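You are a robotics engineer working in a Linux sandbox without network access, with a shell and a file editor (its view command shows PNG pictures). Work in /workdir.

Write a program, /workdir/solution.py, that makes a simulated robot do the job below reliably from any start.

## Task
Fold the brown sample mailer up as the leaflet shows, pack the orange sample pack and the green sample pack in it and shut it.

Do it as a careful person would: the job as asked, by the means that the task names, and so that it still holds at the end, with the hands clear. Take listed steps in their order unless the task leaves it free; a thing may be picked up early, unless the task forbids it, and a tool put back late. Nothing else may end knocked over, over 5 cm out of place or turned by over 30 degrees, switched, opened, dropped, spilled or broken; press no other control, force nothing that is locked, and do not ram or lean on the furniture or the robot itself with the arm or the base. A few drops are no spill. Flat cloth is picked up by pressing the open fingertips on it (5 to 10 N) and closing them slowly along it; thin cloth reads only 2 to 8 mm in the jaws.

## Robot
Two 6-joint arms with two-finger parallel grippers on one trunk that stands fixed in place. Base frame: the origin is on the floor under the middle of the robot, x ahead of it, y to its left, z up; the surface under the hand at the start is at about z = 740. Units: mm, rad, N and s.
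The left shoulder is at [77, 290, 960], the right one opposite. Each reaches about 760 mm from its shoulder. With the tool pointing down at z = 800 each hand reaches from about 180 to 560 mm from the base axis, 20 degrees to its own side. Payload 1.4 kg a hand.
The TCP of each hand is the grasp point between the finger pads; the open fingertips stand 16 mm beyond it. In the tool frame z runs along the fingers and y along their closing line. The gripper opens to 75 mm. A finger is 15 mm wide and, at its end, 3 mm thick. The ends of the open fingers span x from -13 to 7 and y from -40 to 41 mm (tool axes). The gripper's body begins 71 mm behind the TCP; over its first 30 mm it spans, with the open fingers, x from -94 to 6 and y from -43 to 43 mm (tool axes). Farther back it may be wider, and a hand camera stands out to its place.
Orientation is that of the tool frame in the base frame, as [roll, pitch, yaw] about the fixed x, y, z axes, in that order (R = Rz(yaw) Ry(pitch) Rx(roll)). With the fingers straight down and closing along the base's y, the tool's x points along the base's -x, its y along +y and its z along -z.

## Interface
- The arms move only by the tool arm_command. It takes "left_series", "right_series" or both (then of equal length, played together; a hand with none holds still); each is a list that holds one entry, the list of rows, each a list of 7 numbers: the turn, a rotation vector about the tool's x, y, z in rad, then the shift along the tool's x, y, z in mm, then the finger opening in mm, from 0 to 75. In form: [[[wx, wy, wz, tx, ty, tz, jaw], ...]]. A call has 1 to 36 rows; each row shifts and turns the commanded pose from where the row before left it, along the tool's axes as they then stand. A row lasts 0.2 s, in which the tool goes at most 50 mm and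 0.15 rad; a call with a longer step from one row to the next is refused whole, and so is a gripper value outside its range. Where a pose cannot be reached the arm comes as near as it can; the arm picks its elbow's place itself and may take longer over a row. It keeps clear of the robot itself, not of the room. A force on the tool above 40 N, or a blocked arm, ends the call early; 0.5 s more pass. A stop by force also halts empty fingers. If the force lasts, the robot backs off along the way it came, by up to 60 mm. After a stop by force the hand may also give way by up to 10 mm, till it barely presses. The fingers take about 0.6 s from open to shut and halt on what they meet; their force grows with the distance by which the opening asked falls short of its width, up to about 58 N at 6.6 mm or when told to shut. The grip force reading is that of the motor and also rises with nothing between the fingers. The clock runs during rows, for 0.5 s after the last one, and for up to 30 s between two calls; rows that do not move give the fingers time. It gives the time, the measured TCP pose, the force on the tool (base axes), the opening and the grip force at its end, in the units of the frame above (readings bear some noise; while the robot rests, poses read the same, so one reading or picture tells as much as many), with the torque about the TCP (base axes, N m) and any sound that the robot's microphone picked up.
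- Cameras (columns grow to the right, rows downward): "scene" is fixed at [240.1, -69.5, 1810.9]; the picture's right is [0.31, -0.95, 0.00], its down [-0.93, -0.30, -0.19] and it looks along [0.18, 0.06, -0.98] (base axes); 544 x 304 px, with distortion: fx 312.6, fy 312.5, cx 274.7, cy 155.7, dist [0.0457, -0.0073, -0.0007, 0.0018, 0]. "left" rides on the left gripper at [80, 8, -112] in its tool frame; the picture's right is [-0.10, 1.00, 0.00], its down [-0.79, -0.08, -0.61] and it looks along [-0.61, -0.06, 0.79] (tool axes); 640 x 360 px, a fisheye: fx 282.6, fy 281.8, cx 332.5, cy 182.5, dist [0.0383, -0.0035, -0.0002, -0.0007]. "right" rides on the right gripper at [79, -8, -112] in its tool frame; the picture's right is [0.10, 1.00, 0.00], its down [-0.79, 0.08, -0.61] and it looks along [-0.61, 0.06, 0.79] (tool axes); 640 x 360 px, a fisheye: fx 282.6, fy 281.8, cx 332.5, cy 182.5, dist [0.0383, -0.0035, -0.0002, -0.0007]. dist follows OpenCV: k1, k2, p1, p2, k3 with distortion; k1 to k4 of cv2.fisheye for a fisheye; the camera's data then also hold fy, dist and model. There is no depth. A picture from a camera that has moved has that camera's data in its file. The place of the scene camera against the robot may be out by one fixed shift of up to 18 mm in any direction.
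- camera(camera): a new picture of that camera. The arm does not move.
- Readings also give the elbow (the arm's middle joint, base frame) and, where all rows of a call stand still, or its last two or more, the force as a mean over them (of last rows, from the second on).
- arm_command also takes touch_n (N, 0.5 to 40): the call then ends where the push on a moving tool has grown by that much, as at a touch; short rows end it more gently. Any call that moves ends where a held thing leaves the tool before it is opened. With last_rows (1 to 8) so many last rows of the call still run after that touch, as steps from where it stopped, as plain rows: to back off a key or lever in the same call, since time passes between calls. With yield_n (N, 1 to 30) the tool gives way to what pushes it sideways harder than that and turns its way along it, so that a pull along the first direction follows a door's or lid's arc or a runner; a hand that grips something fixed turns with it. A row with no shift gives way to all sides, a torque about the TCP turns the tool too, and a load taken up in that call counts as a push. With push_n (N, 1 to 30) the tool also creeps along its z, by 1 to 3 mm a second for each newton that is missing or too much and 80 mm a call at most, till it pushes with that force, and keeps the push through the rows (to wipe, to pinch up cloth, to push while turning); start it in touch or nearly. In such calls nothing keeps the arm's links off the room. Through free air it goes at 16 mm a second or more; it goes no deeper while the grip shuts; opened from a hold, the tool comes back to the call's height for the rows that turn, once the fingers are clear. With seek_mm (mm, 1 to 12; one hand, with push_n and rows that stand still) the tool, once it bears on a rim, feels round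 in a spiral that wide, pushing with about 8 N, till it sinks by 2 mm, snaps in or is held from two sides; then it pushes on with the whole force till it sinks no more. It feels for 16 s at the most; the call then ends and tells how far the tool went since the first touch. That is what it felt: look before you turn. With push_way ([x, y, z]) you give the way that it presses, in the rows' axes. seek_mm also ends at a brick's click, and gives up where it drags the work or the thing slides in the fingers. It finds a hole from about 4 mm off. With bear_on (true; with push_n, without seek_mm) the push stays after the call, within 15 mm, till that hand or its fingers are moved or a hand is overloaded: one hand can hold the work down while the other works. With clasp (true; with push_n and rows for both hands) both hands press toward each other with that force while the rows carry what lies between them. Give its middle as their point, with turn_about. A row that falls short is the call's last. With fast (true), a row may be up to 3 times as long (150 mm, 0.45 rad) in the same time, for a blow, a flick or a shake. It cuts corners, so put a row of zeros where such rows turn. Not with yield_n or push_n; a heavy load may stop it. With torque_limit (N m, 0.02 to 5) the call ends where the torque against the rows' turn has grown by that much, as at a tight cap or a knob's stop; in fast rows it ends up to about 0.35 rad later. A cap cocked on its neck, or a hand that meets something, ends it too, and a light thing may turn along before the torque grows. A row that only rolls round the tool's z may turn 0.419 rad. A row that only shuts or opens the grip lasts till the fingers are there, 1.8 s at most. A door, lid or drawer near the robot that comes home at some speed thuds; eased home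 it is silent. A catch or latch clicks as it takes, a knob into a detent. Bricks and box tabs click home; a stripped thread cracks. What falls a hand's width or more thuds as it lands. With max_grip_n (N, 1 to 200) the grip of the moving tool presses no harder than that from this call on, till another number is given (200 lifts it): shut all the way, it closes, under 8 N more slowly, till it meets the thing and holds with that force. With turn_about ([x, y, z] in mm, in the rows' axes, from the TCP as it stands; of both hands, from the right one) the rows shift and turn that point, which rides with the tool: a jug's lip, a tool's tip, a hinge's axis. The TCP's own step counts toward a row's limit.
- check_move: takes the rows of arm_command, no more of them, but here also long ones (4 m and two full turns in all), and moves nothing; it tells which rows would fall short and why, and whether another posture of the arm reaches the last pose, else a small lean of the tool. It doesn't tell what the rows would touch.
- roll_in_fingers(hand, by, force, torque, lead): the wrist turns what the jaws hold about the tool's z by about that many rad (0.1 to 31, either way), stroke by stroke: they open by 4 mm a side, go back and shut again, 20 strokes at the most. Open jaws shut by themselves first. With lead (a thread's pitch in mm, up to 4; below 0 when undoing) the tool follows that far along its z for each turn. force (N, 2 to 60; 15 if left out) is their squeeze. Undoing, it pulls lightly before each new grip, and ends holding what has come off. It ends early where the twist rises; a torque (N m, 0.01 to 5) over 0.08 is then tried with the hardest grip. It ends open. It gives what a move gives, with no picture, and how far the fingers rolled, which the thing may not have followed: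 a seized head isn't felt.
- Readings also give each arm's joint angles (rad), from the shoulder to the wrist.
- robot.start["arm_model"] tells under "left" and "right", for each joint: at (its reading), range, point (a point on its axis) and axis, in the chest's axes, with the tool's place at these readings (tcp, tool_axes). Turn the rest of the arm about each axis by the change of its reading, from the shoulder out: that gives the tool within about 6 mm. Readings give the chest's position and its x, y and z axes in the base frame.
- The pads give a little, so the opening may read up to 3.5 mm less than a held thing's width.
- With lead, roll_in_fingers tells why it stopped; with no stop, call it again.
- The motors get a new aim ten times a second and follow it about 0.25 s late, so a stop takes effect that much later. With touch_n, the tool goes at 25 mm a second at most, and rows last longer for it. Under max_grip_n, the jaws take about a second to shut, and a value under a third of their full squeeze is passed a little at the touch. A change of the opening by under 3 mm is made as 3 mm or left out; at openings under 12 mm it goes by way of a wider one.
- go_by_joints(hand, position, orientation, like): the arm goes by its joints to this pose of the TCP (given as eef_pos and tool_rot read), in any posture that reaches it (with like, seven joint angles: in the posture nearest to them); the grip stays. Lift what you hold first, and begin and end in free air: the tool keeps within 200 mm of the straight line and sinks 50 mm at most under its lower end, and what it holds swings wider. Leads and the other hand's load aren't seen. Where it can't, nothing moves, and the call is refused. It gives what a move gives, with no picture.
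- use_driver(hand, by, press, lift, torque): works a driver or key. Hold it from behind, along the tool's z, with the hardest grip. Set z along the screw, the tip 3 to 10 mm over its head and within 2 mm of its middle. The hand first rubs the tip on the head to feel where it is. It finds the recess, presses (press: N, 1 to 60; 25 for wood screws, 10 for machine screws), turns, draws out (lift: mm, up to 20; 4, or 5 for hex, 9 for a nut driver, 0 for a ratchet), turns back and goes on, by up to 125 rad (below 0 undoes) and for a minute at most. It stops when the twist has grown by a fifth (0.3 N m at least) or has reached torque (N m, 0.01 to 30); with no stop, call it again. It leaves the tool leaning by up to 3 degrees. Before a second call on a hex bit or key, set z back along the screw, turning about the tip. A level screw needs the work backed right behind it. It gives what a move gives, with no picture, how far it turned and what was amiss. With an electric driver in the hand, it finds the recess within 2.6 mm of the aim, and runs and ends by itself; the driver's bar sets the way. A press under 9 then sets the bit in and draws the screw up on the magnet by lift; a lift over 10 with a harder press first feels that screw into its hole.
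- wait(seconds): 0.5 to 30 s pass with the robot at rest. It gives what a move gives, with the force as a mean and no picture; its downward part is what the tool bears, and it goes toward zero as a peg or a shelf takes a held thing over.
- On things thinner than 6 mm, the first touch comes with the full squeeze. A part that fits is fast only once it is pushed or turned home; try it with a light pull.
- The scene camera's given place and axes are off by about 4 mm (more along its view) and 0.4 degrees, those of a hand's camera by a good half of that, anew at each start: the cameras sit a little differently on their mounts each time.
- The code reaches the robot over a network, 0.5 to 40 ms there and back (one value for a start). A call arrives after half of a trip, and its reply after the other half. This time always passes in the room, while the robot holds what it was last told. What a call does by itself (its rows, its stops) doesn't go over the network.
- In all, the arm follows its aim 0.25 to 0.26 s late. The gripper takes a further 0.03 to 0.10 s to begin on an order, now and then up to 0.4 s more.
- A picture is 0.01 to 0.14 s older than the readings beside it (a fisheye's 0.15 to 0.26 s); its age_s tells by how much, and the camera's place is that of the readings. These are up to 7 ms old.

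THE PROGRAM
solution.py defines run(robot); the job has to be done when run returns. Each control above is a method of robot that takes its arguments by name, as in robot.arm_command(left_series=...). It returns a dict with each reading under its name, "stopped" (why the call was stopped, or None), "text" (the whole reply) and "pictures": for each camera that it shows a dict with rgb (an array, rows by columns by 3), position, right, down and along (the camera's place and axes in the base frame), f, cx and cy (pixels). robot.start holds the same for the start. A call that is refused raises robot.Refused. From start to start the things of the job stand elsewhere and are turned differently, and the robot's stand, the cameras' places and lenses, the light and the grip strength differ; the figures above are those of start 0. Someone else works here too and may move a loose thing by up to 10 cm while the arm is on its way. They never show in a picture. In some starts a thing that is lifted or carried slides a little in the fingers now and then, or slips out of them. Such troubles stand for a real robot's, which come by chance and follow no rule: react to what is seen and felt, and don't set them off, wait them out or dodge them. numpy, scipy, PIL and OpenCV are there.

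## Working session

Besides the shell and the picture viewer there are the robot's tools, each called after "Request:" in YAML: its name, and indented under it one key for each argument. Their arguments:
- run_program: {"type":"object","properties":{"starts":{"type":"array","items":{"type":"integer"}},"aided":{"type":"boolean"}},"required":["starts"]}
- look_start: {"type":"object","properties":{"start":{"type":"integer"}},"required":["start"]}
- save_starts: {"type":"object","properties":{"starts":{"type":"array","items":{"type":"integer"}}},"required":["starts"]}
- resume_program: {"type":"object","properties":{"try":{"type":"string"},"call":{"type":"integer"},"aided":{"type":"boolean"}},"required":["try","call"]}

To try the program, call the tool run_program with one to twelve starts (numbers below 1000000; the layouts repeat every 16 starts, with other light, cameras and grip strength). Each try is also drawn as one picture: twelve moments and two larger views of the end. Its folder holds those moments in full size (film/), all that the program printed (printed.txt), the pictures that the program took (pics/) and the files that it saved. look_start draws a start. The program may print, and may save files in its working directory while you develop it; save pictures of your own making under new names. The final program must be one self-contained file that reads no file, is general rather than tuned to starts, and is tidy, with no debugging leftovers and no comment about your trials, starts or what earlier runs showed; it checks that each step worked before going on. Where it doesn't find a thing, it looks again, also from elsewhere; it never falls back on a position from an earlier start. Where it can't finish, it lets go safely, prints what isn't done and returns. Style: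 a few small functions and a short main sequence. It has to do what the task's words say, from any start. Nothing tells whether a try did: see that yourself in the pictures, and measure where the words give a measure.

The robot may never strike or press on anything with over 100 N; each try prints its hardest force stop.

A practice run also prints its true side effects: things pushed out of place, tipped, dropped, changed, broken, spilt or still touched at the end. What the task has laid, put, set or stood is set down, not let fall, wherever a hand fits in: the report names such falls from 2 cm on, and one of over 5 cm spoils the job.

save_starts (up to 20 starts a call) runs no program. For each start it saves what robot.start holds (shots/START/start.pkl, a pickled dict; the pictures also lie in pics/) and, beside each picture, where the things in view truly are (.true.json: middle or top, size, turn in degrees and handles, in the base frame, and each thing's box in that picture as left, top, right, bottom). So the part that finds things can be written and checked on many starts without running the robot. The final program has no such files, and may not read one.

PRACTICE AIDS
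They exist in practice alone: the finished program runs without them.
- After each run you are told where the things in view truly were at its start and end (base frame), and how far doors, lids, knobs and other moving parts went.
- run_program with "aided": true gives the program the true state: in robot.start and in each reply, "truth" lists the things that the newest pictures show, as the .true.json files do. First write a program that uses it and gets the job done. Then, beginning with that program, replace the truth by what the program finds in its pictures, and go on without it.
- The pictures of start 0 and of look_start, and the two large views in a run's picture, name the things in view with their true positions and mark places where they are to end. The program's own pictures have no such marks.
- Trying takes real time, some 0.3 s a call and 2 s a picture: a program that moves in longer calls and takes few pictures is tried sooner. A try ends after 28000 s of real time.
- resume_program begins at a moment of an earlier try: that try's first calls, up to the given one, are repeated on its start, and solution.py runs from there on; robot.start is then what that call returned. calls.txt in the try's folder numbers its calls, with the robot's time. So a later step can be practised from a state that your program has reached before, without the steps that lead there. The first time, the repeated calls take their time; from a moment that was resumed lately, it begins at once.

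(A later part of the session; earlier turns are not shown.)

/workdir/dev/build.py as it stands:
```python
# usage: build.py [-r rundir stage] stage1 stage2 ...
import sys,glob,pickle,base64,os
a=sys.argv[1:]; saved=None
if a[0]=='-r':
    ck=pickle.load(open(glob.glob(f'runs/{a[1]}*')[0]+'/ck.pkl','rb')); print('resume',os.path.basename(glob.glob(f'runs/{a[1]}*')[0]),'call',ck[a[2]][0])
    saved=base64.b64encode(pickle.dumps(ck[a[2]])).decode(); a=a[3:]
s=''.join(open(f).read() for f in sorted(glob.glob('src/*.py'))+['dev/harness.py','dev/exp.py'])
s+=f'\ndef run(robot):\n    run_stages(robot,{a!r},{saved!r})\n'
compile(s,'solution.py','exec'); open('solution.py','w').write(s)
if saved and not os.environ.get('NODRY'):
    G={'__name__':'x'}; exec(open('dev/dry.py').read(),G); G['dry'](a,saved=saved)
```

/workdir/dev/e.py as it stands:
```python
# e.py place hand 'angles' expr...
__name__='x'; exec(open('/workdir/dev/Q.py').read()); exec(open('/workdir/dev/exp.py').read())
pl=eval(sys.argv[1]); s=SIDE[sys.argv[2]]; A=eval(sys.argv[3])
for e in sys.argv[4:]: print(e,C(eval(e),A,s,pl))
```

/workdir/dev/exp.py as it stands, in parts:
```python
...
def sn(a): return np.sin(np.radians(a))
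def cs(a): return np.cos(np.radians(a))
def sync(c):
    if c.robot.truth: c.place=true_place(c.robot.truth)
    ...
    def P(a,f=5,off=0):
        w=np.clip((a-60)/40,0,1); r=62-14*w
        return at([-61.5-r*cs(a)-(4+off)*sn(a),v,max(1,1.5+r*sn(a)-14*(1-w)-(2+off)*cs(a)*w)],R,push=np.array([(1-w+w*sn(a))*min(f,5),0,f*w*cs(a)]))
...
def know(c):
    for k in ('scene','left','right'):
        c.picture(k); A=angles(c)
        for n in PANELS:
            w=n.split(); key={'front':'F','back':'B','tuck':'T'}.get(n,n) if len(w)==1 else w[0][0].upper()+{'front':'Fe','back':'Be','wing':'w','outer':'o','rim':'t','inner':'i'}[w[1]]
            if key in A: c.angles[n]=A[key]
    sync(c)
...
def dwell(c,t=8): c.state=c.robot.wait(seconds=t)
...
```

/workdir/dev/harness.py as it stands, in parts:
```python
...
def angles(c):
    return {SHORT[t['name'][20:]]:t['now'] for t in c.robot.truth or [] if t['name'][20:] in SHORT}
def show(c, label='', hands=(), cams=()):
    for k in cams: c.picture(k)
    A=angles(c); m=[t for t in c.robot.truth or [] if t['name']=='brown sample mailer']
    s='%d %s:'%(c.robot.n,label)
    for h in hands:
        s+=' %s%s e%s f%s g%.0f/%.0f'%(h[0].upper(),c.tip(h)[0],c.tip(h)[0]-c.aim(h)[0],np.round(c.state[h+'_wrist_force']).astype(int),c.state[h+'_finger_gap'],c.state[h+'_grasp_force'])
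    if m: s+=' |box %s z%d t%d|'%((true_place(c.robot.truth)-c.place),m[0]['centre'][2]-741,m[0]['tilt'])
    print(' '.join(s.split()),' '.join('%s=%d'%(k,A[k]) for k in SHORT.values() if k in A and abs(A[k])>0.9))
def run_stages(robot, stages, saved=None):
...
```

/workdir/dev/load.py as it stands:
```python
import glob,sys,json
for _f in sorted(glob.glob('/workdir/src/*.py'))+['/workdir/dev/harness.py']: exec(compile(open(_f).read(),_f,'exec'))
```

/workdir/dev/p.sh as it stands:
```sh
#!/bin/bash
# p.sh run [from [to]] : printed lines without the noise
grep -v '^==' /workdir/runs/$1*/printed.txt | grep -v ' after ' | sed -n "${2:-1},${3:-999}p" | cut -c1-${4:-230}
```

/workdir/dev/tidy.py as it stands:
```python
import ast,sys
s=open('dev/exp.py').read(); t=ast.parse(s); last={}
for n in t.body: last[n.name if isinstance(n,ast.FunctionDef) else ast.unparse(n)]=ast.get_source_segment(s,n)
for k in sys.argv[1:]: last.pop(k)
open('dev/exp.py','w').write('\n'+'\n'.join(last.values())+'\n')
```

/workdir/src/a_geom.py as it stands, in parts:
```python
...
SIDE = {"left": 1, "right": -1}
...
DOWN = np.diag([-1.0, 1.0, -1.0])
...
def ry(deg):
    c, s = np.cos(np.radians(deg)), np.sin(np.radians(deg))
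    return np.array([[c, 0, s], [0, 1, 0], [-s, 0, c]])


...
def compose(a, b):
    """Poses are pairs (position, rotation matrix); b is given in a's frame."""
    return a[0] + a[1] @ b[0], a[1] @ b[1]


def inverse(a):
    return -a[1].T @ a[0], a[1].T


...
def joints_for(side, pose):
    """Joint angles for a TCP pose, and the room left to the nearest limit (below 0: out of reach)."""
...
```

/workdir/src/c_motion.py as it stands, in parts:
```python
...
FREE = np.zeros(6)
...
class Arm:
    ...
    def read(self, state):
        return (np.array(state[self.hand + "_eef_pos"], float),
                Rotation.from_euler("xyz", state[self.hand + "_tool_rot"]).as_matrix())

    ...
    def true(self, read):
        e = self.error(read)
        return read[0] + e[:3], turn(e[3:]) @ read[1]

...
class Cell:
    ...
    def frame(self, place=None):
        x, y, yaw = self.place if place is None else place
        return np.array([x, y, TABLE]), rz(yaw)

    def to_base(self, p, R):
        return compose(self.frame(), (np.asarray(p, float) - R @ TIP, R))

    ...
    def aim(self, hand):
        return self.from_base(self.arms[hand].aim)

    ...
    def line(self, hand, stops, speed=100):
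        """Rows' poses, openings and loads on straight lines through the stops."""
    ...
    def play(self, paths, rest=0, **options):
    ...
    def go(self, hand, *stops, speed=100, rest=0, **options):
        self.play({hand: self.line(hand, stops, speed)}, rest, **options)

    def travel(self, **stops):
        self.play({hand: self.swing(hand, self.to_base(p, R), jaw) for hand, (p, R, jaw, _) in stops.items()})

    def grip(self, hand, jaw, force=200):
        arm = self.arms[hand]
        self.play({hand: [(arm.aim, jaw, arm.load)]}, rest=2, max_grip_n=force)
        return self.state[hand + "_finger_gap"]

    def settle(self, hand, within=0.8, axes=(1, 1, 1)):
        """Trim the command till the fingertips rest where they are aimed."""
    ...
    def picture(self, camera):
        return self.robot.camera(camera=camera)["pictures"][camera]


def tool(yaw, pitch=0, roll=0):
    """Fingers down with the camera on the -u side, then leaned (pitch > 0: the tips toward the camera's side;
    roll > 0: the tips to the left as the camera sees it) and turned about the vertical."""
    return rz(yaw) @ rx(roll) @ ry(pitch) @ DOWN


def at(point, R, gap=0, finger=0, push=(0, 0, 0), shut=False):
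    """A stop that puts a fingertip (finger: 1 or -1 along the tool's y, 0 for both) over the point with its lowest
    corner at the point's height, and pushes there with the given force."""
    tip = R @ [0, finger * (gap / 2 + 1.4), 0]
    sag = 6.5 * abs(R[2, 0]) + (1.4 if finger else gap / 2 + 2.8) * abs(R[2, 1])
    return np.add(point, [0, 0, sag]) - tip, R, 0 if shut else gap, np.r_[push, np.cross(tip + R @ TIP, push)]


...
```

```bash
cd /workdir && ls pics | head; ls shots; python3 - <<'E'
import json,glob
seen={}
for f in glob.glob('shots/*/*.true.json')+glob.glob('shots/*/pics/*.true.json')+glob.glob('pics/*.true.json'):
    d=json.load(open(f)); L=d if isinstance(d,list) else d.get('things',d)
    for t in L:
        if isinstance(t,dict): seen.setdefault(t['name'],(f,t))
for k,v in seen.items(): print(k,v[1] if ('lid' in k or 'tuck' in k or 'pack' in k or 'mailer' not in k or 'leaflet' in k) else '')
E
```

```text
0
1
10
11
12
13
14
15
2
3
4
5
6
7
8
9
brown sample mailer 
orange sample pack {'name': 'orange sample pack', 'centre': [319.0, 405.0, 749.0], 'size': [100.0, 45.0, 19.0], 'yaw': -79.0, 'tilt': 0, 'foot_top_z': [740.0, 759.0], 'box': [195, 154, 222, 173]}
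brown sample mailer inside 
green sample pack {'name': 'green sample pack', 'centre': [425.0, -227.0, 749.0], 'size': [100.0, 45.0, 19.0], 'yaw': 4.0, 'tilt': 0, 'foot_top_z': [740.0, 759.0], 'box': [375, 197, 398, 231]}
brown sample mailer left back ear 
brown sample mailer left wall top 
brown sample mailer left inner wall 
brown sample mailer left outer wall 
brown sample mailer right front ear 
brown sample mailer left lid wing {'name': 'brown sample mailer left lid wing', 'centre': [431.0, 303.0, 741.0], 'handles': [[431.0, 329.0, 741.0]], 'moves': 'turns', 'axis': [0.86, 0.5, 0.0], 'pivot': [441.0, 282.0, 741.0], 'now': 0.0, 'shut_open': [90.0, 0.0], 'box': [237, 135, 254, 163]}
brown sample mailer front wall 
brown sample mailer right outer wall 
brown sample mailer right wall top 
brown sample mailer back wall 
brown sample mailer left front ear 
brown sample mailer right inner wall 
brown sample mailer right back ear 
brown sample mailer right lid wing {'name': 'brown sample mailer right lid wing', 'centre': [406.0, -220.0, 741.0], 'handles': [[411.0, -246.0, 741.0]], 'moves': 'turns', 'axis': [-0.94, 0.33, 0.0], 'pivot': [412.0, -197.0, 741.0], 'now': 0.0, 'shut_open': [90.0, 0.0], 'box': [320, 171, 335, 185]}
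brown sample mailer lid {'name': 'brown sample mailer lid', 'centre': [442.0, -116.0, 741.0], 'moves': 'turns', 'axis': [-0.33, -0.94, 0.0], 'pivot': [386.0, -96.0, 741.0], 'now': 0.0, 'shut_open': [90.0, 0.0], 'box': [299, 135, 334, 179]}
brown sample mailer tuck flap {'name': 'brown sample mailer tuck flap', 'centre': [548.0, 106.0, 741.0], 'handles': [[567.0, 113.0, 741.0]], 'moves': 'turns', 'axis': [0.31, -0.95, 0.0], 'pivot': [521.0, 98.0, 741.0], 'now': -0.0, 'shut_open': [90.0, 0.0], 'box': [218, 83, 268, 106]}
```

```bash
cd /workdir && ls shots/0 shots/0/pics start0/pics; python3 - <<'E'
import pickle,cv2,numpy as np,glob
exec(open('dev/load.py').read())
# the leaflet as seen by a scene camera
ims=[]
for s in (0,15):
    d=pickle.load(open(f'shots/{s}/start.pkl','rb')); ims.append(cv2.resize(d['pictures']['scene']['rgb'][...,::-1],None,fx=1.6,fy=1.6,interpolation=cv2.INTER_CUBIC))
cv2.imwrite('v/a.png',np.vstack(ims))
E
```

```text
shots/0:
pics
start.pkl

shots/0/pics:
000_left.json
000_left.png
000_left.true.json
000_right.json
000_right.png
000_right.true.json
000_scene.json
000_scene.png
000_scene.true.json

start0/pics:
000_left.json
000_left.png
000_right.json
000_right.png
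000_scene.json
000_scene.png
```

View /workdir/v/a.png

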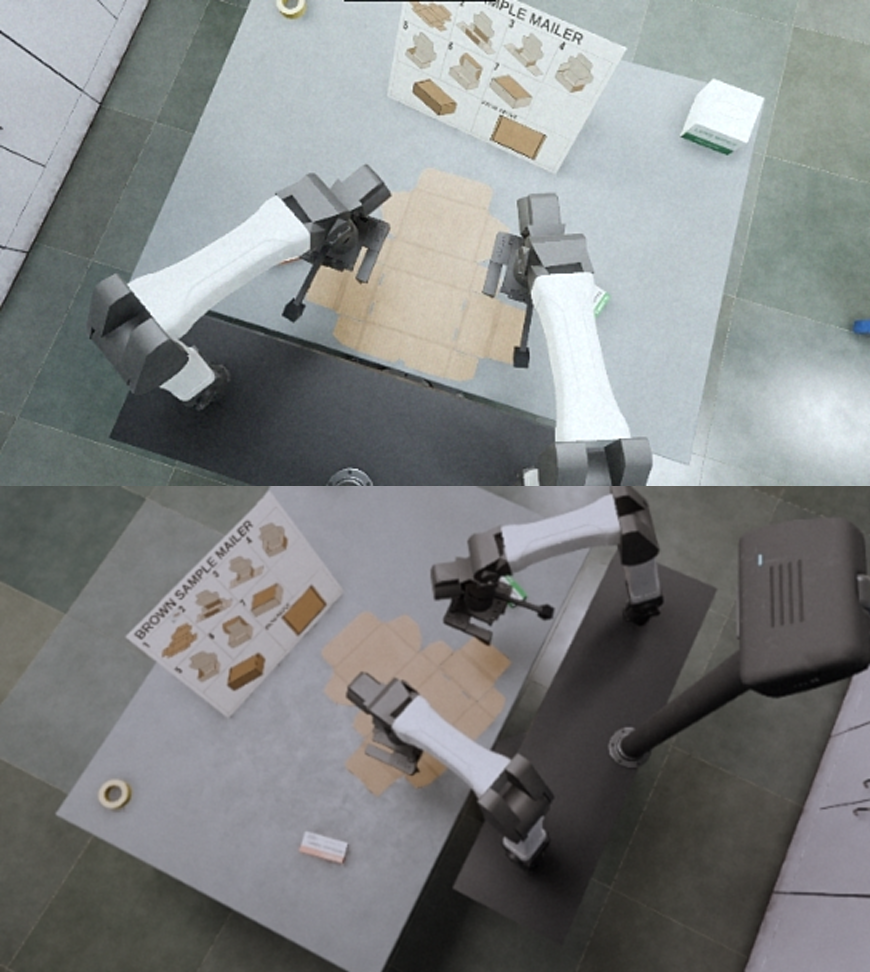

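```bash
cd /workdir && cat >> dev/exp.py <<'E'

def release(c,h):
    s=SIDE[h]; R=tool(0,-47); c.go(h,at([24,95*s,14],R,c.arms[h].jaw),speed=20); c.grip(h,30); c.go(h,at([10,95*s,110],R,30)); c.travel(**{h:at([0,230*s,140],tool(-20*s,-10),30)}); show(c,'released',[h],['scene'])
def true_pack(c,h):
    c.picture('scene'); t=[t for t in c.robot.truth or [] if t['name']==('orange' if h=='left' else 'green')+' sample pack']
    if not t: return np.array([0,300*SIDE[h]]),0
    return compose(inverse(c.frame()),(np.array(t[0]['centre']),DOWN))[0][:2],t[0]['yaw']-c.place[2]
def stow(c,h):
    s=SIDE[h]; sync(c); p,yaw=true_pack(c,h)
    R=max((tool(yaw+k,-20) for k in (0,180)),key=lambda R:joints_for(s,c.to_base([*p,6],R))[1])
    c.travel(**{h:at([*p,110],R,75)}); c.go(h,at([*p,30],R,75)); c.go(h,at([*p,4],R,75),speed=50); c.settle(h,1.5); show(c,'around',[h],[h])
    c.grip(h,0,10); c.go(h,at([*p,110],R)); show(c,'lifted',[h],[h])
    R=tool(0,-20); c.travel(**{h:at([2,33*s,110],R)}); show(c,'over',[h],[h]); c.go(h,at([2,33*s,20],R)); c.go(h,at([2,33*s,7],R),speed=30,rest=1); show(c,'down',[h],[h])
    c.grip(h,60); c.go(h,at([2,33*s,110],R,60)); show(c,'placed',[h],[h]); c.travel(**{h:at([0,230*s,140],tool(-20*s,-10),60)}); print(true_pack(c,h))
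E
python3 dev/tidy.py letgo; python3 dev/build.py -r 079 "latch(c,'right')" "release(c,'right')" "stow(c,'right')" "release(c,'left')" "stow(c,'left')" know
```

```text
resume 079_start15 call 269
released {rfin:right front ear: -3, rfin:right back ear: -4, rfin:right outer: -4, rfin:right rim: -3, rfin:right inner: -4}
(array([   0, -300]), 0)
released {lfin:left front ear: -4, lfin:left back ear: -3, lfin:left outer: -4, lfin:left rim: -3, lfin:left inner: -4}
(array([  0, 300]), 0)
time 43
```

Request:
resume_program:
  try: "079_start15"
  call: 269
  aided: true

```text
start 15: the program ran to its end; ended at 498 s after 60 calls; force stops 0; side effects: none; picture: runs/080_start15/film.png
truly, at the start (base frame, mm): brown sample mailer middle [391.0, 93.0, 741.0], turned -108.0 degrees; orange sample pack middle [458.0, 483.0, 749.0], turned 11.0 degrees; brown sample mailer inside top [394.0, 92.0, 743.0], turned -108.0 degrees; green sample pack middle [363.0, -279.0, 749.0], turned 155.0 degrees; brown sample mailer right inner wall middle [331.0, -96.0, 741.0], turned to 0.0 degrees (shut 90.0, open 0.0); brown sample mailer right wall top middle [341.0, -64.0, 741.0], turned to 0.0 degrees (shut 90.0, open 0.0); brown sample mailer right outer wall middle [352.0, -31.0, 741.0], turned to 0.0 degrees (shut 90.0, open 0.0); brown sample mailer left front ear middle [340.0, 238.0, 741.0], turned to -0.0 degrees (shut 90.0, open 0.0); brown sample mailer right front ear middle [266.0, 4.0, 741.0], turned to -0.0 degrees (shut 90.0, open 0.0); brown sample mailer right back ear middle [441.0, -51.0, 741.0], turned to 0.0 degrees (shut 90.0, open 0.0); brown sample mailer left outer wall middle [430.0, 217.0, 741.0], turned to 0.0 degrees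 (shut 90.0, open 0.0); brown sample mailer front wall middle [302.0, 121.0, 741.0], turned to 0.0 degrees (shut 90.0, open 0.0); brown sample mailer left wall top middle [440.0, 251.0, 741.0], turned to 0.0 degrees (shut 90.0, open 0.0); brown sample mailer left inner wall middle [451.0, 283.0, 741.0], turned to 0.0 degrees (shut 90.0, open 0.0); brown sample mailer right lid wing middle [534.0, -68.0, 741.0], turned to 0.0 degrees (shut 90.0, open 0.0); brown sample mailer left back ear middle [515.0, 183.0, 741.0], turned to 0.0 degrees (shut 90.0, open 0.0)
truly, at the end (base frame, mm): brown sample mailer middle [396.0, 22.0, 741.0], turned -100.0 degrees; orange sample pack middle [402.0, 69.0, 752.0], turned -6.0 degrees; brown sample mailer inside top [400.0, 21.0, 743.0], turned -100.0 degrees; green sample pack middle [391.0, -11.0, 752.0], turned 170.0 degrees; brown sample mailer right lid wing middle [477.0, -105.0, 850.0], turned to 0.0 degrees (shut 90.0, open 0.0); brown sample mailer right wall top middle [379.0, -72.0, 805.0], turned to 88.2 degrees (shut 90.0, open 0.0); brown sample mailer left wall top middle [413.0, 116.0, 805.0], turned to 88.4 degrees (shut 90.0, open 0.0); brown sample mailer right outer wall middle [378.0, -75.0, 773.0], turned to 89.6 degrees (shut 90.0, open 0.0); brown sample mailer right back ear middle [413.0, -78.0, 772.0], turned to 89.5 degrees (shut 90.0, open 0.0); brown sample mailer right inner wall middle [380.0, -68.0, 774.0], turned to 91.1 degrees (shut 90.0, open 0.0); brown sample mailer left lid wing middle [516.0, 112.0, 851.0], turned to 1.3 degrees (shut 90.0, open 0.0); brown sample mailer left outer wall middle [414.0, 119.0, 773.0], turned to 89.6 degrees (shut 90.0, open 0.0); brown sample mailer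 left front ear middle [379.0, 122.0, 772.0], turned to 89.5 degrees (shut 90.0, open 0.0); brown sample mailer left inner wall middle [412.0, 112.0, 774.0], turned to 90.9 degrees (shut 90.0, open 0.0); brown sample mailer left back ear middle [447.0, 109.0, 772.0], turned to 89.5 degrees (shut 90.0, open 0.0); brown sample mailer lid middle [496.0, 4.0, 849.0], turned to -40.8 degrees (shut 90.0, open 0.0)
truly, parts that move: brown sample mailer right inner wall turns from 90 (shut) to 0 (open) degrees: 0 at the start, 0 to 127.8 on the way, 91.1 at the end; brown sample mailer right wall top turns from 90 (shut) to 0 (open) degrees: 0 at the start, 0 to 88.3 on the way, 88.2 at the end; brown sample mailer right outer wall turns from 90 (shut) to 0 (open) degrees: 0 at the start, -0.1 to 90.5 on the way, 89.6 at the end; brown sample mailer left front ear turns from 90 (shut) to 0 (open) degrees: -0 at the start, -0 to 90 on the way, 89.5 at the end; brown sample mailer right front ear turns from 90 (shut) to 0 (open) degrees: -0 at the start, -0 to 93.4 on the way, 89.5 at the end; brown sample mailer right back ear turns from 90 (shut) to 0 (open) degrees: 0 at the start, 0 to 92.1 on the way, 89.5 at the end; brown sample mailer left outer wall turns from 90 (shut) to 0 (open) degrees: 0 at the start, 0 to 90.4 on the way, 89.6 at the end; brown sample mailer front wall turns from 90 (shut) to 0 (open) degrees: 0 at the start, 0 to 89.3 on the way, 89.3 at the end
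 Li=90 Ro=89 Rt=88 Ri=91 F=89 B=88 LFe=89 LBe=89 lid=-40 Lw=1
== stow(c,'right') call 275 t 441.4
284 around: R[ -14.4 -309.6 5.9] e[-1.5 -1. -0.3] f[ 3 0 -2] g75/0 |box [0.5 0. 0. ] z0 t0| Lo=90 Ro=89 Rt=88 Ri=91 F=89 B=89 LFe=89 lid=-40 Lw=1
287 lifted: R[ -12.2 -308.1 113.7] e[0.7 0.4 1.5] f[-2 0 -1] g44/11 |box [0.5 0. 0. ] z0 t0| Lo=90 Ro=89 Rt=88 Ri=91 F=89 B=89 LFe=89 lid=-40 Lw=1
289 over: R[ 0. -26.4 109.1] e[-2. 6.6 -3.1] f[-3 -3 0] g44/11 |box [0.5 0. 0. ] z0 t0| Lo=90 Lt=89 Li=90 Ro=89 Rt=88 Ri=91 F=89 B=89 LFe=89 RFe=89 lid=-40 Lw=1
292 down: R[ -2.5 -35. 6.7] e[-4.5 -2. -2.6] f[-2 -1 7] g44/11 |box [0.5 0. 0. ] z0 t0| Lo=90 Lt=89 Li=90 Ro=89 Rt=88 Ri=91 F=89 B=89 LFe=89 lid=-40 Lw=1
295 placed: R[ 3.8 -30. 110.4] e[ 1.8 3. -1.8] f[ 0 0 -2] g60/0 |box [ 0.8 -0.2 0.1] z0 t0| Lo=90 Lt=89 Li=90 Ro=89 Rt=88 Ri=91 F=89 B=89 LFe=89 RFe=89 lid=-40 Lw=1
(array([  1.2, -34.3]), np.float64(180.0118197912715))
298 after stow(c,'right'): |box [ 0.8 -0.2 0.1] z0 t0| Lo=90 Lt=89 Li=90 Ro=89 Rt=88 Ri=91 F=89 B=89 LFe=89 lid=-40 Lw=1
== release(c,'left') call 298 t 466.0
303 released: L[ 4.8 231.3 137.5] e[ 4.8 1.3 -3.6] f[-3 1 -2] g30/0 |box [-6. 0.8 0.4] z0 t0| Lo=89 Lt=88 Li=90 Ro=89 Rt=88 Ri=91 F=89 LFe=89 RFe=89 lid=-40 Lw=1
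304 after release(c,'left'): |box [-5.8 0.8 0.3] z0 t0| Lo=89 Lt=88 Li=90 Ro=89 Rt=88 Ri=91 B=89 LFe=89 RFe=89 lid=-40 Lw=1
== stow(c,'left') call 304 t 473.3
311 around: L[ 24.3 458.3 5.3] e[ 0.4 -0.2 -0.9] f[ 4 1 -2] g75/0 |box [-0.3 -0. 0.1] z0 t0| Lt=88 Li=90 Ro=89 Rt=88 Ri=91 F=89 B=89 LFe=89 RFe=89 lid=-40
314 lifted: L[ 28.1 460.5 112.9] e[4.2 2. 0.7] f[ 1 0 -2] g44/11 |box [-0.3 -0. 0.1] z0 t0| Lt=88 Li=90 Ro=89 Rt=88 Ri=91 F=89 B=89 LFe=89 RFe=89 lid=-40
316 over: L[ 1.7 34. 109.7] e[-0.2 1. -2.5] f[ 3 -3 0] g44/12 |box [ 0.7 -11.3 -4.3] z0 t0| Lo=89 Lt=88 Li=90 Rt=88 Ri=91 F=89 B=89 LFe=89 RFe=89 lid=-40 Lw=1
319 down: L[ 1.4 35. 10.1] e[-0.6 2. 0.9] f[0 0 3] g44/11 |box [ 0.6 -11.3 -4.4] z0 t0| Lo=89 Lt=88 Li=90 Ro=89 Rt=88 Ri=91 F=89 B=89 LFe=89 RFe=89 lid=-40
322 placed: L[ 3.8 32.1 114. ] e[ 1.8 -0.9 1.8] f[ 0 0 -3] g60/0 |box [-0.9 -6. -5.8] z0 t0| Lo=89 Lt=88 Li=90 Ro=89 Rt=88 Ri=91 F=89 B=89 LFe=89 lid=-40 Lw=1
(array([ 1.7, 41.3]), np.float64(-1.330951844726484))
325 after stow(c,'left'): |box [-0.7 -5.9 -5.8] z0 t0| Lo=89 Lt=88 Li=90 Ro=89 Rt=88 Ri=91 B=89 LFe=89 RFe=89 lid=-40 Lw=1
== know call 325 t 496.7
329 after know: |box [0. 0. 0.] z0 t0| Lo=89 Lt=88 Li=90 Ro=89 Rt=88 Ri=91 LFe=89 LBe=89 RBe=89 lid=-40 Lw=1
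```

```bash
cd /workdir && dev/p.sh 080 1 40 130
```

```text
274 released: R[ 3.1 -232.5 138. ] e[ 3.1 -2.5 -3.1] f[-5 -1 -1] g30/0 |box [1.2 0.5 0. ] z0 t0| Lo=90 Li=90 Ro=89 Rt=88 Ri=91 F=8
284 around: R[ -14.4 -309.6 5.9] e[-1.5 -1. -0.3] f[ 3 0 -2] g75/0 |box [0.5 0. 0. ] z0 t0| Lo=90 Ro=89 Rt=88 Ri=91 F=89 B=89 LFe=
287 lifted: R[ -12.2 -308.1 113.7] e[0.7 0.4 1.5] f[-2 0 -1] g44/11 |box [0.5 0. 0. ] z0 t0| Lo=90 Ro=89 Rt=88 Ri=91 F=89 B=89 LFe
289 over: R[ 0. -26.4 109.1] e[-2. 6.6 -3.1] f[-3 -3 0] g44/11 |box [0.5 0. 0. ] z0 t0| Lo=90 Lt=89 Li=90 Ro=89 Rt=88 Ri=91 F=89 B
292 down: R[ -2.5 -35. 6.7] e[-4.5 -2. -2.6] f[-2 -1 7] g44/11 |box [0.5 0. 0. ] z0 t0| Lo=90 Lt=89 Li=90 Ro=89 Rt=88 Ri=91 F=89 B
295 placed: R[ 3.8 -30. 110.4] e[ 1.8 3. -1.8] f[ 0 0 -2] g60/0 |box [ 0.8 -0.2 0.1] z0 t0| Lo=90 Lt=89 Li=90 Ro=89 Rt=88 Ri=91 F=
(array([  1.2, -34.3]), np.float64(180.0118197912715))
303 released: L[ 4.8 231.3 137.5] e[ 4.8 1.3 -3.6] f[-3 1 -2] g30/0 |box [-6. 0.8 0.4] z0 t0| Lo=89 Lt=88 Li=90 Ro=89 Rt=88 Ri=91 
311 around: L[ 24.3 458.3 5.3] e[ 0.4 -0.2 -0.9] f[ 4 1 -2] g75/0 |box [-0.3 -0. 0.1] z0 t0| Lt=88 Li=90 Ro=89 Rt=88 Ri=91 F=89 B=
314 lifted: L[ 28.1 460.5 112.9] e[4.2 2. 0.7] f[ 1 0 -2] g44/11 |box [-0.3 -0. 0.1] z0 t0| Lt=88 Li=90 Ro=89 Rt=88 Ri=91 F=89 B=8
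316 over: L[ 1.7 34. 109.7] e[-0.2 1. -2.5] f[ 3 -3 0] g44/12 |box [ 0.7 -11.3 -4.3] z0 t0| Lo=89 Lt=88 Li=90 Rt=88 Ri=91 F=89 B=8
319 down: L[ 1.4 35. 10.1] e[-0.6 2. 0.9] f[0 0 3] g44/11 |box [ 0.6 -11.3 -4.4] z0 t0| Lo=89 Lt=88 Li=90 Ro=89 Rt=88 Ri=91 F=89 B
322 placed: L[ 3.8 32.1 114. ] e[ 1.8 -0.9 1.8] f[ 0 0 -3] g60/0 |box [-0.9 -6. -5.8] z0 t0| Lo=89 Lt=88 Li=90 Ro=89 Rt=88 Ri=91 F
(array([ 1.7, 41.3]), np.float64(-1.330951844726484))
```

```bash
cd /workdir && cat >> dev/exp.py <<'E'

def on_lid(a,along,v,n=0): return np.array([62.5+along*cs(a)-n*sn(a),v,64.6+along*sn(a)+n*cs(a)])
def tuckgrip(s,a,t,jaw=0,v=62,d=36,lean=35): return on_lid(a,119.4+d*cs(t-a),v*s,d*sn(t-a)),ry(-t)@tool(0,lean,-90*s),jaw,FREE
E
for l in 25 45; do python3 dev/e.py 390,0,0 right "{'back':90,'lid':-42}" "tuckgrip(s,48,60,lean=$l)" "tuckgrip(s,48,80,lean=$l)" "tuckgrip(s,48,110,lean=$l)" "tuckgrip(s,48,140,lean=$l)" "tuckgrip(s,48,178,lean=$l)" "tuckgrip(s,95,170,lean=$l)" ; done
```

```text
tuckgrip(s,48,60,lean=25) [  9  76  14 100  22 -67] r-49 b253 t149 {fin:tuck: 1}
tuckgrip(s,48,80,lean=25) [ 10  56  45  66  25 -65] r19 b299 t154 {}
tuckgrip(s,48,110,lean=25) [ 12  29  97  14  31 -67] r29 b298 t152 {}
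tuckgrip(s,48,140,lean=25) [ 14  23 126 -32  37 -75] r35 b194 t143 {}
tuckgrip(s,48,178,lean=25) [ 16  45 137 -91  41 -89] r-2 b105 t107 {}
tuckgrip(s,95,170,lean=25) [ 22  22 159 -86  46 -85] r2 b59 t154 {}
tuckgrip(s,48,60,lean=45) [ 14  73  14 109  40 -71] r-96 b256 t197 {fin:tuck: 2}
tuckgrip(s,48,80,lean=45) [ 15  68  14  92  44 -68] r-20 b267 t208 {}
tuckgrip(s,48,110,lean=45) [ 19  27  89  29  54 -68] r50 b308 t203 {}
tuckgrip(s,48,140,lean=45) [ 24  16 127 -22  64 -73] r44 b195 t179 {}
tuckgrip(s,48,178,lean=45) [ 27  43 142 -94  72 -89] r-6 b68 t109 {}
tuckgrip(s,95,170,lean=45) [ 37  18 162 -83  81 -84] r5 b51 t158 {}
```

```bash
cd /workdir && cat >> dev/exp.py <<'E'

def bend_tuck(c,h='right',top=168,to=100):
    s=SIDE[h]; know(c); a=c.angles['back']+c.angles['lid']; P=lambda *x,**k:tuckgrip(s,*x,lean=25,**k)
    p,R,_,_=P(a,80); q=P(a,a)[0]
    c.travel(**{h:(q+[0,90*s,20],R,55,FREE)}); c.go(h,(q+[0,40*s,0],R,55,FREE),(q,R,55,FREE)); c.go(h,P(a,80,8),speed=30); c.grip(h,0,15); show(c,'has tuck',[h],[h]); c.angles['tuck']=32
    c.go(h,*[P(a,t) for t in np.linspace(80,top,12)],speed=60); c.angles['tuck']=top-a; dwell(c,4); show(c,'bent',[h],[h])
    c.go(h,*[P(b,top-3) for b in np.linspace(a,to,8)],speed=60,rest=3); c.angles.update(tuck=60,lid=0); show(c,'raised',[h],[h]); c.grip(h,55); show(c,'open',[h],[h])
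    c.go(h,P(to-8,top-10,55,v=170)); show(c,'out',[h],[h]); know(c); print(c.angles)
def wing(s,a,W,along=72,d=38,pitch=50):
    R=tool(80*s,pitch); return on_lid(a,along,s*(86.7+d*cs(W)+1.5*sn(W)),d*sn(W)-5*cs(W))-R@[6.5,0,0],R,0,FREE
def both(c,stops,speed=100,rest=0,**k): c.play({h:c.line(h,stops(s),speed) for h,s in SIDE.items()},rest,**k)
def wings(c,to=140):
    know(c); a=c.angles['back']+c.angles['lid']; H=list(SIDE)
    c.travel(**{h:wing(s,a-20,0,d=120) for h,s in SIDE.items()}); both(c,lambda s:[wing(s,a-15,0)]); show(c,'behind',H,['left'])
    for b,W in ((a+8,10),(a+12,25),(a+12,45),(90,70),(90,100)):
        both(c,lambda s:[wing(s,b,W)],40); c.angles.update({'left wing':W,'right wing':W,'lid':b-90}); show(c,W,[],['left']); show(c,W,[],['right'])
    for b in np.linspace(90,to,4)[1:]:
        both(c,lambda s:[wing(s,b,100)],40); c.angles.update(lid=b-90); show(c,b,[],['left']); show(c,b,[],['right'])
    both(c,lambda s:[(wing(s,b,100)[0]+[0,50*s,10],*wing(s,b,100)[1:])]); show(c,'off',[],['left']); know(c); print(c.angles)
E
sed -i "s/for k in SHORT.values() if k in A and abs(A\[k\])>0.9))/for k in SHORT.values() if k in A and abs(A[k])>0.9 and (k in ('lid','Lw','Rw','T') or c.angles.get('right inner',0)<80 or abs(A[k]-90)>3)))/" dev/harness.py
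sed -i "s/print(c.angles)/print({k:c.angles.get(k) for k in ('lid','tuck','left wing','right wing')})/" dev/exp.py
python3 dev/build.py -r 080 know bend_tuck wings
```

```text
resume 080_start15 call 329
has tuck {rfin:tuck: -4}
bent {rfin:tuck: -3}
raised {rfin:tuck: -3}
{'lid': 0, 'tuck': 60, 'left wing': 1.3, 'right wing': 0.0}
behind {rooml: 0}
10 {rooml: 0, lfin:left wing: -3, rfin:right wing: -2}
25 {lfin:left wing: -3, rfin:right wing: -4}
45 {lfin:left wing: -4, rfin:right wing: -4}
70 {lfin:left wing: -1, rfin:right wing: -1}
100 {lfin:left wing: -4, rfin:right wing: -4}
123.33333333333334 {roomr: 4}
140.0 {roomr: 3}
{'lid': np.float64(50.0), 'tuck': 60, 'left wing': 100, 'right wing': 100}
time 42
```

Request:
resume_program:
  try: "080_start15"
  call: 329
  aided: true

```text
start 15: the program ran to its end; ended at 525 s after 24 calls; force stops 0; side effects: none; picture: runs/081_start15/film.png
truly, at the start (base frame, mm): brown sample mailer middle [391.0, 93.0, 741.0], turned -108.0 degrees; orange sample pack middle [458.0, 483.0, 749.0], turned 11.0 degrees; brown sample mailer inside top [394.0, 92.0, 743.0], turned -108.0 degrees; green sample pack middle [363.0, -279.0, 749.0], turned 155.0 degrees; brown sample mailer right inner wall middle [331.0, -96.0, 741.0], turned to 0.0 degrees (shut 90.0, open 0.0); brown sample mailer right wall top middle [341.0, -64.0, 741.0], turned to 0.0 degrees (shut 90.0, open 0.0); brown sample mailer right outer wall middle [352.0, -31.0, 741.0], turned to 0.0 degrees (shut 90.0, open 0.0); brown sample mailer left front ear middle [340.0, 238.0, 741.0], turned to -0.0 degrees (shut 90.0, open 0.0); brown sample mailer right front ear middle [266.0, 4.0, 741.0], turned to -0.0 degrees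 (shut 90.0, open 0.0); brown sample mailer right back ear middle [441.0, -51.0, 741.0], turned to 0.0 degrees (shut 90.0, open 0.0); brown sample mailer left outer wall middle [430.0, 217.0, 741.0], turned to 0.0 degrees (shut 90.0, open 0.0); brown sample mailer front wall middle [302.0, 121.0, 741.0], turned to 0.0 degrees (shut 90.0, open 0.0); brown sample mailer left wall top middle [440.0, 251.0, 741.0], turned to 0.0 degrees (shut 90.0, open 0.0); brown sample mailer left inner wall middle [451.0, 283.0, 741.0], turned to 0.0 degrees (shut 90.0, open 0.0); brown sample mailer right lid wing middle [534.0, -68.0, 741.0], turned to 0.0 degrees (shut 90.0, open 0.0); brown sample mailer left back ear middle [515.0, 183.0, 741.0], turned to 0.0 degrees (shut 90.0, open 0.0)
truly, at the end (base frame, mm): brown sample mailer middle [346.0, 29.0, 741.0], turned -102.0 degrees; orange sample pack middle [353.0, 76.0, 752.0], turned -8.0 degrees; brown sample mailer inside top [350.0, 28.0, 743.0], turned -102.0 degrees; green sample pack middle [339.0, -4.0, 752.0], turned 168.0 degrees; brown sample mailer right lid wing middle [414.0, -99.0, 856.0], turned to 0.0 degrees (shut 90.0, open 0.0); brown sample mailer left lid wing middle [461.0, 117.0, 856.0], turned to 1.3 degrees (shut 90.0, open 0.0); brown sample mailer left wall top middle [367.0, 122.0, 805.0], turned to 88.4 degrees (shut 90.0, open 0.0); brown sample mailer right wall top middle [326.0, -64.0, 805.0], turned to 88.2 degrees (shut 90.0, open 0.0); brown sample mailer tuck flap middle [453.0, 6.0, 929.0], turned to 64.8 degrees (shut 90.0, open 0.0); brown sample mailer left outer wall middle [367.0, 125.0, 773.0], turned to 89.6 degrees (shut 90.0, open 0.0); brown sample mailer left inner wall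 middle [366.0, 118.0, 774.0], turned to 91.0 degrees (shut 90.0, open 0.0); brown sample mailer right back ear middle [359.0, -71.0, 771.0], turned to 89.6 degrees (shut 90.0, open 0.0); brown sample mailer lid middle [437.0, 9.0, 855.0], turned to -33.0 degrees (shut 90.0, open 0.0); brown sample mailer right outer wall middle [325.0, -67.0, 773.0], turned to 89.6 degrees (shut 90.0, open 0.0); brown sample mailer right inner wall middle [326.0, -60.0, 774.0], turned to 91.1 degrees (shut 90.0, open 0.0); brown sample mailer right front ear middle [292.0, -56.0, 772.0], turned to 89.5 degrees (shut 90.0, open 0.0)
truly, parts that move: brown sample mailer right inner wall turns from 90 (shut) to 0 (open) degrees: 0 at the start, 0 to 91.1 on the way, 91.1 at the end; brown sample mailer right wall top turns from 90 (shut) to 0 (open) degrees: 0 at the start, 0 to 89.5 on the way, 88.2 at the end; brown sample mailer right outer wall turns from 90 (shut) to 0 (open) degrees: 0 at the start, 0 to 90 on the way, 89.6 at the end; brown sample mailer left front ear turns from 90 (shut) to 0 (open) degrees: -0 at the start, -0 to 90 on the way, 89.5 at the end; brown sample mailer right front ear turns from 90 (shut) to 0 (open) degrees: -0 at the start, -0 to 89.6 on the way, 89.5 at the end; brown sample mailer right back ear turns from 90 (shut) to 0 (open) degrees: 0 at the start, 0 to 89.6 on the way, 89.6 at the end; brown sample mailer left outer wall turns from 90 (shut) to 0 (open) degrees: 0 at the start, 0 to 90.4 on the way, 89.6 at the end; brown sample mailer front wall turns from 90 (shut) to 0 (open) degrees: 0 at the start, 0 to 89.3 on the way, 89.3 at the end
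== bend_tuck call 329 t 497.8
337 has tuck: R[142.4 -59.1 187.4] e[-5.5 2.9 -2.1] f[ 0 -1 0] g3/19 |box [ 3.8 0.1 -0.5] z0 t0| lid=-36 Lw=1 T=23
340 bent: R[105.4 -59. 162.7] e[-1. 3. 1.2] f[ 2 -1 4] g3/17 |box [ 4.5 0.5 -0.8] z1 t0| lid=-35 Lw=1 T=113
342 raised: R[ 6.3 -61.4 188.1] e[-0.7 0.6 -3.4] f[ 3 1 -4] g3/16 |box [-47.4 7.1 -1.5] z3 t2| lid=-15 Lw=1 T=86
344 open: R[ 6.6 -61.9 188.2] e[-0.4 0.1 -3.3] f[ 2 1 -2] g55/0 |box [-50. 7. -2.3] z0 t0| lid=-33 Lw=1 T=64
346 out: R[ 25. -169.4 201.3] e[0. 0.6 3.9] f[ 0 2 -2] g55/0 |box [-50. 7. -2.3] z0 t0| lid=-33 Lw=1 T=64
{'lid': -33.0, 'tuck': 64.8, 'left wing': 1.3, 'right wing': 0.0}
350 after bend_tuck: |box [0. 0. 0.] z0 t0| lid=-33 Lw=1 T=64
== wings call 350 t 525.1
LIMIT left [-2. 64. 43. 88. 61. 26.] -0.3 [ 94. 207. 117.]
Traceback (most recent call last):
  File "solution.py", line 566, in run_stages
  File "<string>", line 1, in <module>
  File "solution.py", line 733, in wings
  File "solution.py", line 424, in travel
  File "solution.py", line 401, in play
<run_path>.Failed: the left hand does not reach there
```

```bash
cd /workdir && cat >> dev/exp.py <<'E'

def clamp(c,h):
    s=SIDE[h]; R=tool(0,-45); sync(c); c.travel(**{h:at([-20,200*s,110],R,40)}); c.go(h,at([-20,95*s,100],R,40),at([5,95*s,25],R,40),rest=1); c.grip(h,0,25); show(c,'clamped',[h],['scene']); sync(c)
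def unclamp(c,h):
    s=SIDE[h]; p,R=c.aim(h); c.grip(h,36); c.go(h,at([-20,95*s,90],R,36),at([-30,220*s,110],R,36)); show(c,'released',[h],['scene'])
def carry(c,h,to):
    p,R=c.aim(h); c.place=np.array(to,float); c.go(h,(p,R,0,FREE),speed=40,rest=2); show(c,'carried',[h],['scene'])
E
python3 dev/tidy.py; sed -i "s/^def bend_tuck(c,h='right',top=168,to=100)/def bend_tuck(c,h='right',top=168,to=92)/" dev/exp.py
for a in "tool(80*s,50)" "tool(65*s,55)" "tool(-100*s,-50)" "tool(-80*s,-55)" "tool(0,-15,-55*s)"; do echo $a; python3 dev/e.py 390,0,0 left "{'back':90,'front':90,'lid':0,'left outer':90,'left rim':90,'left inner':90,'left front ear':90,'left back ear':90}" "(on_lid(70,72,128),$a,0,FREE)" "(on_lid(90,72,85,38),$a,0,FREE)" "(on_lid(140,72,85,38),$a,0,FREE)" | cut -d' ' -f2-; done
```

```text
tool(80*s,50)
[ 1 52 75 65 41 76] r23 b285 t118 {}
[  7  37 100  47  40  86] r32 b224 t123 {}
[  8  38 115  30  40  87] r30 b174 t68 {}
tool(65*s,55)
[  2  76  32 101  41  53] r-13 b259 t108 {}
[ 8 53 75 75 39 61] r13 b241 t112 {fin:left wing: -2}
[ 8 52 93 58 38 62] r30 b197 t57 {body:left wing: 4}
tool(-100*s,-50)
[  8  42  75  65  40 -93] r22 b286 t140 {}
[ 16  28  97  48  40 -81] r36 b228 t144 {}
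[ 18  26 115  30  41 -78] r38 b174 t89 {}
tool(-80*s,-55)
[  7  28 102  27  38 -62] r36 b259 t126 {}
[ 16  16 120  13  42 -50] r40 b197 t130 {}
[ 18  17 135  -6  43 -48] r39 b148 t75 {}
tool(0,-15,-55*s)
[  3  33 103  16  39  24] r36 b189 t148 {}
[ 10  22 122   1  43  34] r40 b133 t152 {fin:left wing: 5}
[ 11  25 135 -17  43  35] r39 b75 t97 {}
```

```bash
cd /workdir && cat >> dev/exp.py <<'E'

def wing(s,a,W,along=72,d=38,pitch=-52):
    R=tool(-90*s,pitch); return on_lid(a,along,s*(86.7+d*cs(W)+1.5*sn(W)),d*sn(W)-6*cs(W))+R@[6.5,0,0],R,0,FREE
E
python3 dev/tidy.py; python3 dev/build.py -r 080 know "clamp(c,'left')" "carry(c,'left',(390,5,-2))" bend_tuck "unclamp(c,'left')" wings
```

```text
resume 080_start15 call 329
clamped {lfin:left front ear: -3, lfin:left back ear: -3, lfin:left outer: -4, lfin:left rim: -3, lfin:left inner: -4}
carried {lfin:left front ear: -3, lfin:left back ear: -3, lfin:left outer: -4, lfin:left rim: -3, lfin:left inner: -4}
has tuck {roomr: -4, rfin:tuck: -4}
bent {rfin:tuck: -3}
raised {rfin:tuck: -3}
{'lid': 0, 'tuck': 60, 'left wing': 1.3, 'right wing': 0.0}
10 {lfin:left wing: -4, rfin:right wing: -4}
25 {lfin:left wing: -3, rfin:right wing: -4}
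45 {lfin:left wing: -4, rfin:right wing: -3}
70 {lfin:left wing: -4, rfin:right wing: -3}
100 {lfin:left wing: -3, rfin:right wing: -4}
106.66666666666667 {lfin:left wing: 1, rfin:right wing: 1}
123.33333333333334 {lfin:left wing: 1, rfin:right wing: 1}
140.0 {lfin:left wing: 1, rfin:right wing: 1}
{'lid': np.float64(50.0), 'tuck': 60, 'left wing': 100, 'right wing': 100}
time 51
```

Request:
resume_program:
  try: "080_start15"
  call: 329
  aided: true

```text
start 15: the program ran to its end; ended at 509 s after 11 calls; force stops 0; side effects: sample mailer left side is still touched; sample mailer left inner is still touched; picture: runs/082_start15/film.png
truly, at the start (base frame, mm): brown sample mailer middle [391.0, 93.0, 741.0], turned -108.0 degrees; orange sample pack middle [458.0, 483.0, 749.0], turned 11.0 degrees; brown sample mailer inside top [394.0, 92.0, 743.0], turned -108.0 degrees; green sample pack middle [363.0, -279.0, 749.0], turned 155.0 degrees; brown sample mailer right inner wall middle [331.0, -96.0, 741.0], turned to 0.0 degrees (shut 90.0, open 0.0); brown sample mailer right wall top middle [341.0, -64.0, 741.0], turned to 0.0 degrees (shut 90.0, open 0.0); brown sample mailer right outer wall middle [352.0, -31.0, 741.0], turned to 0.0 degrees (shut 90.0, open 0.0); brown sample mailer left front ear middle [340.0, 238.0, 741.0], turned to -0.0 degrees (shut 90.0, open 0.0); brown sample mailer right front ear middle [266.0, 4.0, 741.0], turned to -0.0 degrees (shut 90.0, open 0.0); brown sample mailer right back ear middle [441.0, -51.0, 741.0], turned to 0.0 degrees (shut 90.0, open 0.0); brown sample mailer left outer wall middle [430.0, 217.0, 741.0], turned to 0.0 degrees (shut 90.0, open 0.0); brown sample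 mailer front wall middle [302.0, 121.0, 741.0], turned to 0.0 degrees (shut 90.0, open 0.0); brown sample mailer left wall top middle [440.0, 251.0, 741.0], turned to 0.0 degrees (shut 90.0, open 0.0); brown sample mailer left inner wall middle [451.0, 283.0, 741.0], turned to 0.0 degrees (shut 90.0, open 0.0); brown sample mailer right lid wing middle [534.0, -68.0, 741.0], turned to 0.0 degrees (shut 90.0, open 0.0); brown sample mailer left back ear middle [515.0, 183.0, 741.0], turned to 0.0 degrees (shut 90.0, open 0.0)
truly, at the end (base frame, mm): brown sample mailer middle [391.0, 6.0, 742.0], turned -92.0 degrees; orange sample pack middle [390.0, 53.0, 753.0], turned 3.0 degrees; brown sample mailer inside top [395.0, 6.0, 743.0], turned -92.0 degrees; green sample pack middle [390.0, -28.0, 753.0], turned 178.0 degrees; brown sample mailer left inner wall middle [394.0, 98.0, 774.0], turned to 92.1 degrees (shut 90.0, open 0.0); brown sample mailer left outer wall middle [394.0, 104.0, 773.0], turned to 89.6 degrees (shut 90.0, open 0.0); brown sample mailer left wall top middle [394.0, 101.0, 805.0], turned to 88.4 degrees (shut 90.0, open 0.0); brown sample mailer left front ear middle [360.0, 102.0, 772.0], turned to 89.5 degrees (shut 90.0, open 0.0); brown sample mailer left back ear middle [428.0, 100.0, 772.0], turned to 89.5 degrees (shut 90.0, open 0.0); brown sample mailer front wall middle [329.0, 8.0, 773.0], turned to 89.4 degrees (shut 90.0, open 0.0); brown sample mailer back wall middle [453.0, 4.0, 773.0], turned to 89.3 degrees (shut 90.0, open 0.0); brown sample mailer left lid wing middle [497.0, 113.0, 850.0], turned to 1.3 degrees (shut 90.0, open 0.0); brown sample mailer right wall top middle [388.0, -89.0, 805.0], turned to 88.2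 degrees (shut 90.0, open 0.0); brown sample mailer right lid wing middle [490.0, -108.0, 850.0], turned to 0.0 degrees (shut 90.0, open 0.0); brown sample mailer lid middle [493.0, 2.0, 849.0], turned to -40.8 degrees (shut 90.0, open 0.0); brown sample mailer right outer wall middle [388.0, -93.0, 773.0], turned to 89.6 degrees (shut 90.0, open 0.0)
truly, parts that move: brown sample mailer right inner wall turns from 90 (shut) to 0 (open) degrees: 0 at the start, 0 to 91.1 on the way, 91.1 at the end; brown sample mailer right wall top turns from 90 (shut) to 0 (open) degrees: 0 at the start, 0 to 88.2 on the way, 88.2 at the end; brown sample mailer right outer wall turns from 90 (shut) to 0 (open) degrees: 0 at the start, 0 to 89.6 on the way, 89.6 at the end; brown sample mailer left front ear turns from 90 (shut) to 0 (open) degrees: -0 at the start, -0 to 89.5 on the way, 89.5 at the end; brown sample mailer right front ear turns from 90 (shut) to 0 (open) degrees: -0 at the start, -0 to -0 on the way, -0 at the end; brown sample mailer right back ear turns from 90 (shut) to 0 (open) degrees: 0 at the start, 0 to 89.5 on the way, 89.5 at the end; brown sample mailer left outer wall turns from 90 (shut) to 0 (open) degrees: 0 at the start, 0 to 89.6 on the way, 89.6 at the end; brown sample mailer front wall turns from 90 (shut) to 0 (open) degrees: 0 at the start, 0 to 89.4 on the way, 89.4 at the end
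== clamp(c,'left') call 329 t 497.8
333 clamped: L[ 6.1 95.5 29.9] e[1.1 0.5 0.3] f[-2 0 0] g9/35 |box [ 0. 1. -0.5] z1 t0| lid=-40 Lw=1
334 after clamp(c,'left'): |box [0. 0. 0.] z1 t0| lid=-40 Lw=1
== carry(c,'left',(390,5,-2)) call 334 t 506.4
336 carried: L[ 5.1 93.4 30.6] e[ 0.7 -0.6 1. ] f[-1 1 2] g9/35 |box [0.5 1. 0. ] z1 t0| lid=-40 Lw=1
337 after carry(c,'left',(390,5,-2)): |box [0.5 1. 0. ] z1 t0| lid=-40 Lw=1
== bend_tuck call 337 t 509.2
LIMIT right [  4.  57.  38.  89.  43. -60.] -0.5 [ 125. -156.  182.]
Traceback (most recent call last):
  File "solution.py", line 566, in run_stages
  File "<string>", line 1, in <module>
  File "solution.py", line 722, in bend_tuck
  File "solution.py", line 424, in travel
  File "solution.py", line 401, in play
<run_path>.Failed: the right hand does not reach there
```

```bash
cd /workdir && dev/p.sh 082 1 8 130
```

```text
333 clamped: L[ 6.1 95.5 29.9] e[1.1 0.5 0.3] f[-2 0 0] g9/35 |box [ 0. 1. -0.5] z1 t0| lid=-40 Lw=1
336 carried: L[ 5.1 93.4 30.6] e[ 0.7 -0.6 1. ] f[-1 1 2] g9/35 |box [0.5 1. 0. ] z1 t0| lid=-40 Lw=1
LIMIT right [  4.  57.  38.  89.  43. -60.] -0.5 [ 125. -156.  182.]
Traceback (most recent call last):
  File "solution.py", line 566, in run_stages
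  File "<string>", line 1, in <module>
  File "solution.py", line 722, in bend_tuck
  File "solution.py", line 424, in travel
```

```bash
cd /workdir && sed -i 's/P(a,80)/P(a,90)/; s/P(a,80,8)/P(a,90,8)/; s/np.linspace(80,top,12)/np.linspace(90,top,12)/; s/c.grip(h,0,25); show(c,.clamped./c.grip(h,0,25); c.go(h,at([5,95*s,25],R,push=(0,0,-5))); show(c,"clamped"/' dev/exp.py; NODRY=1 python3 dev/build.py -r 082 "carry(c,'left',(390,5,-2))" bend_tuck "unclamp(c,'left')" wings
```

```text
resume 082_start15 call 337
```

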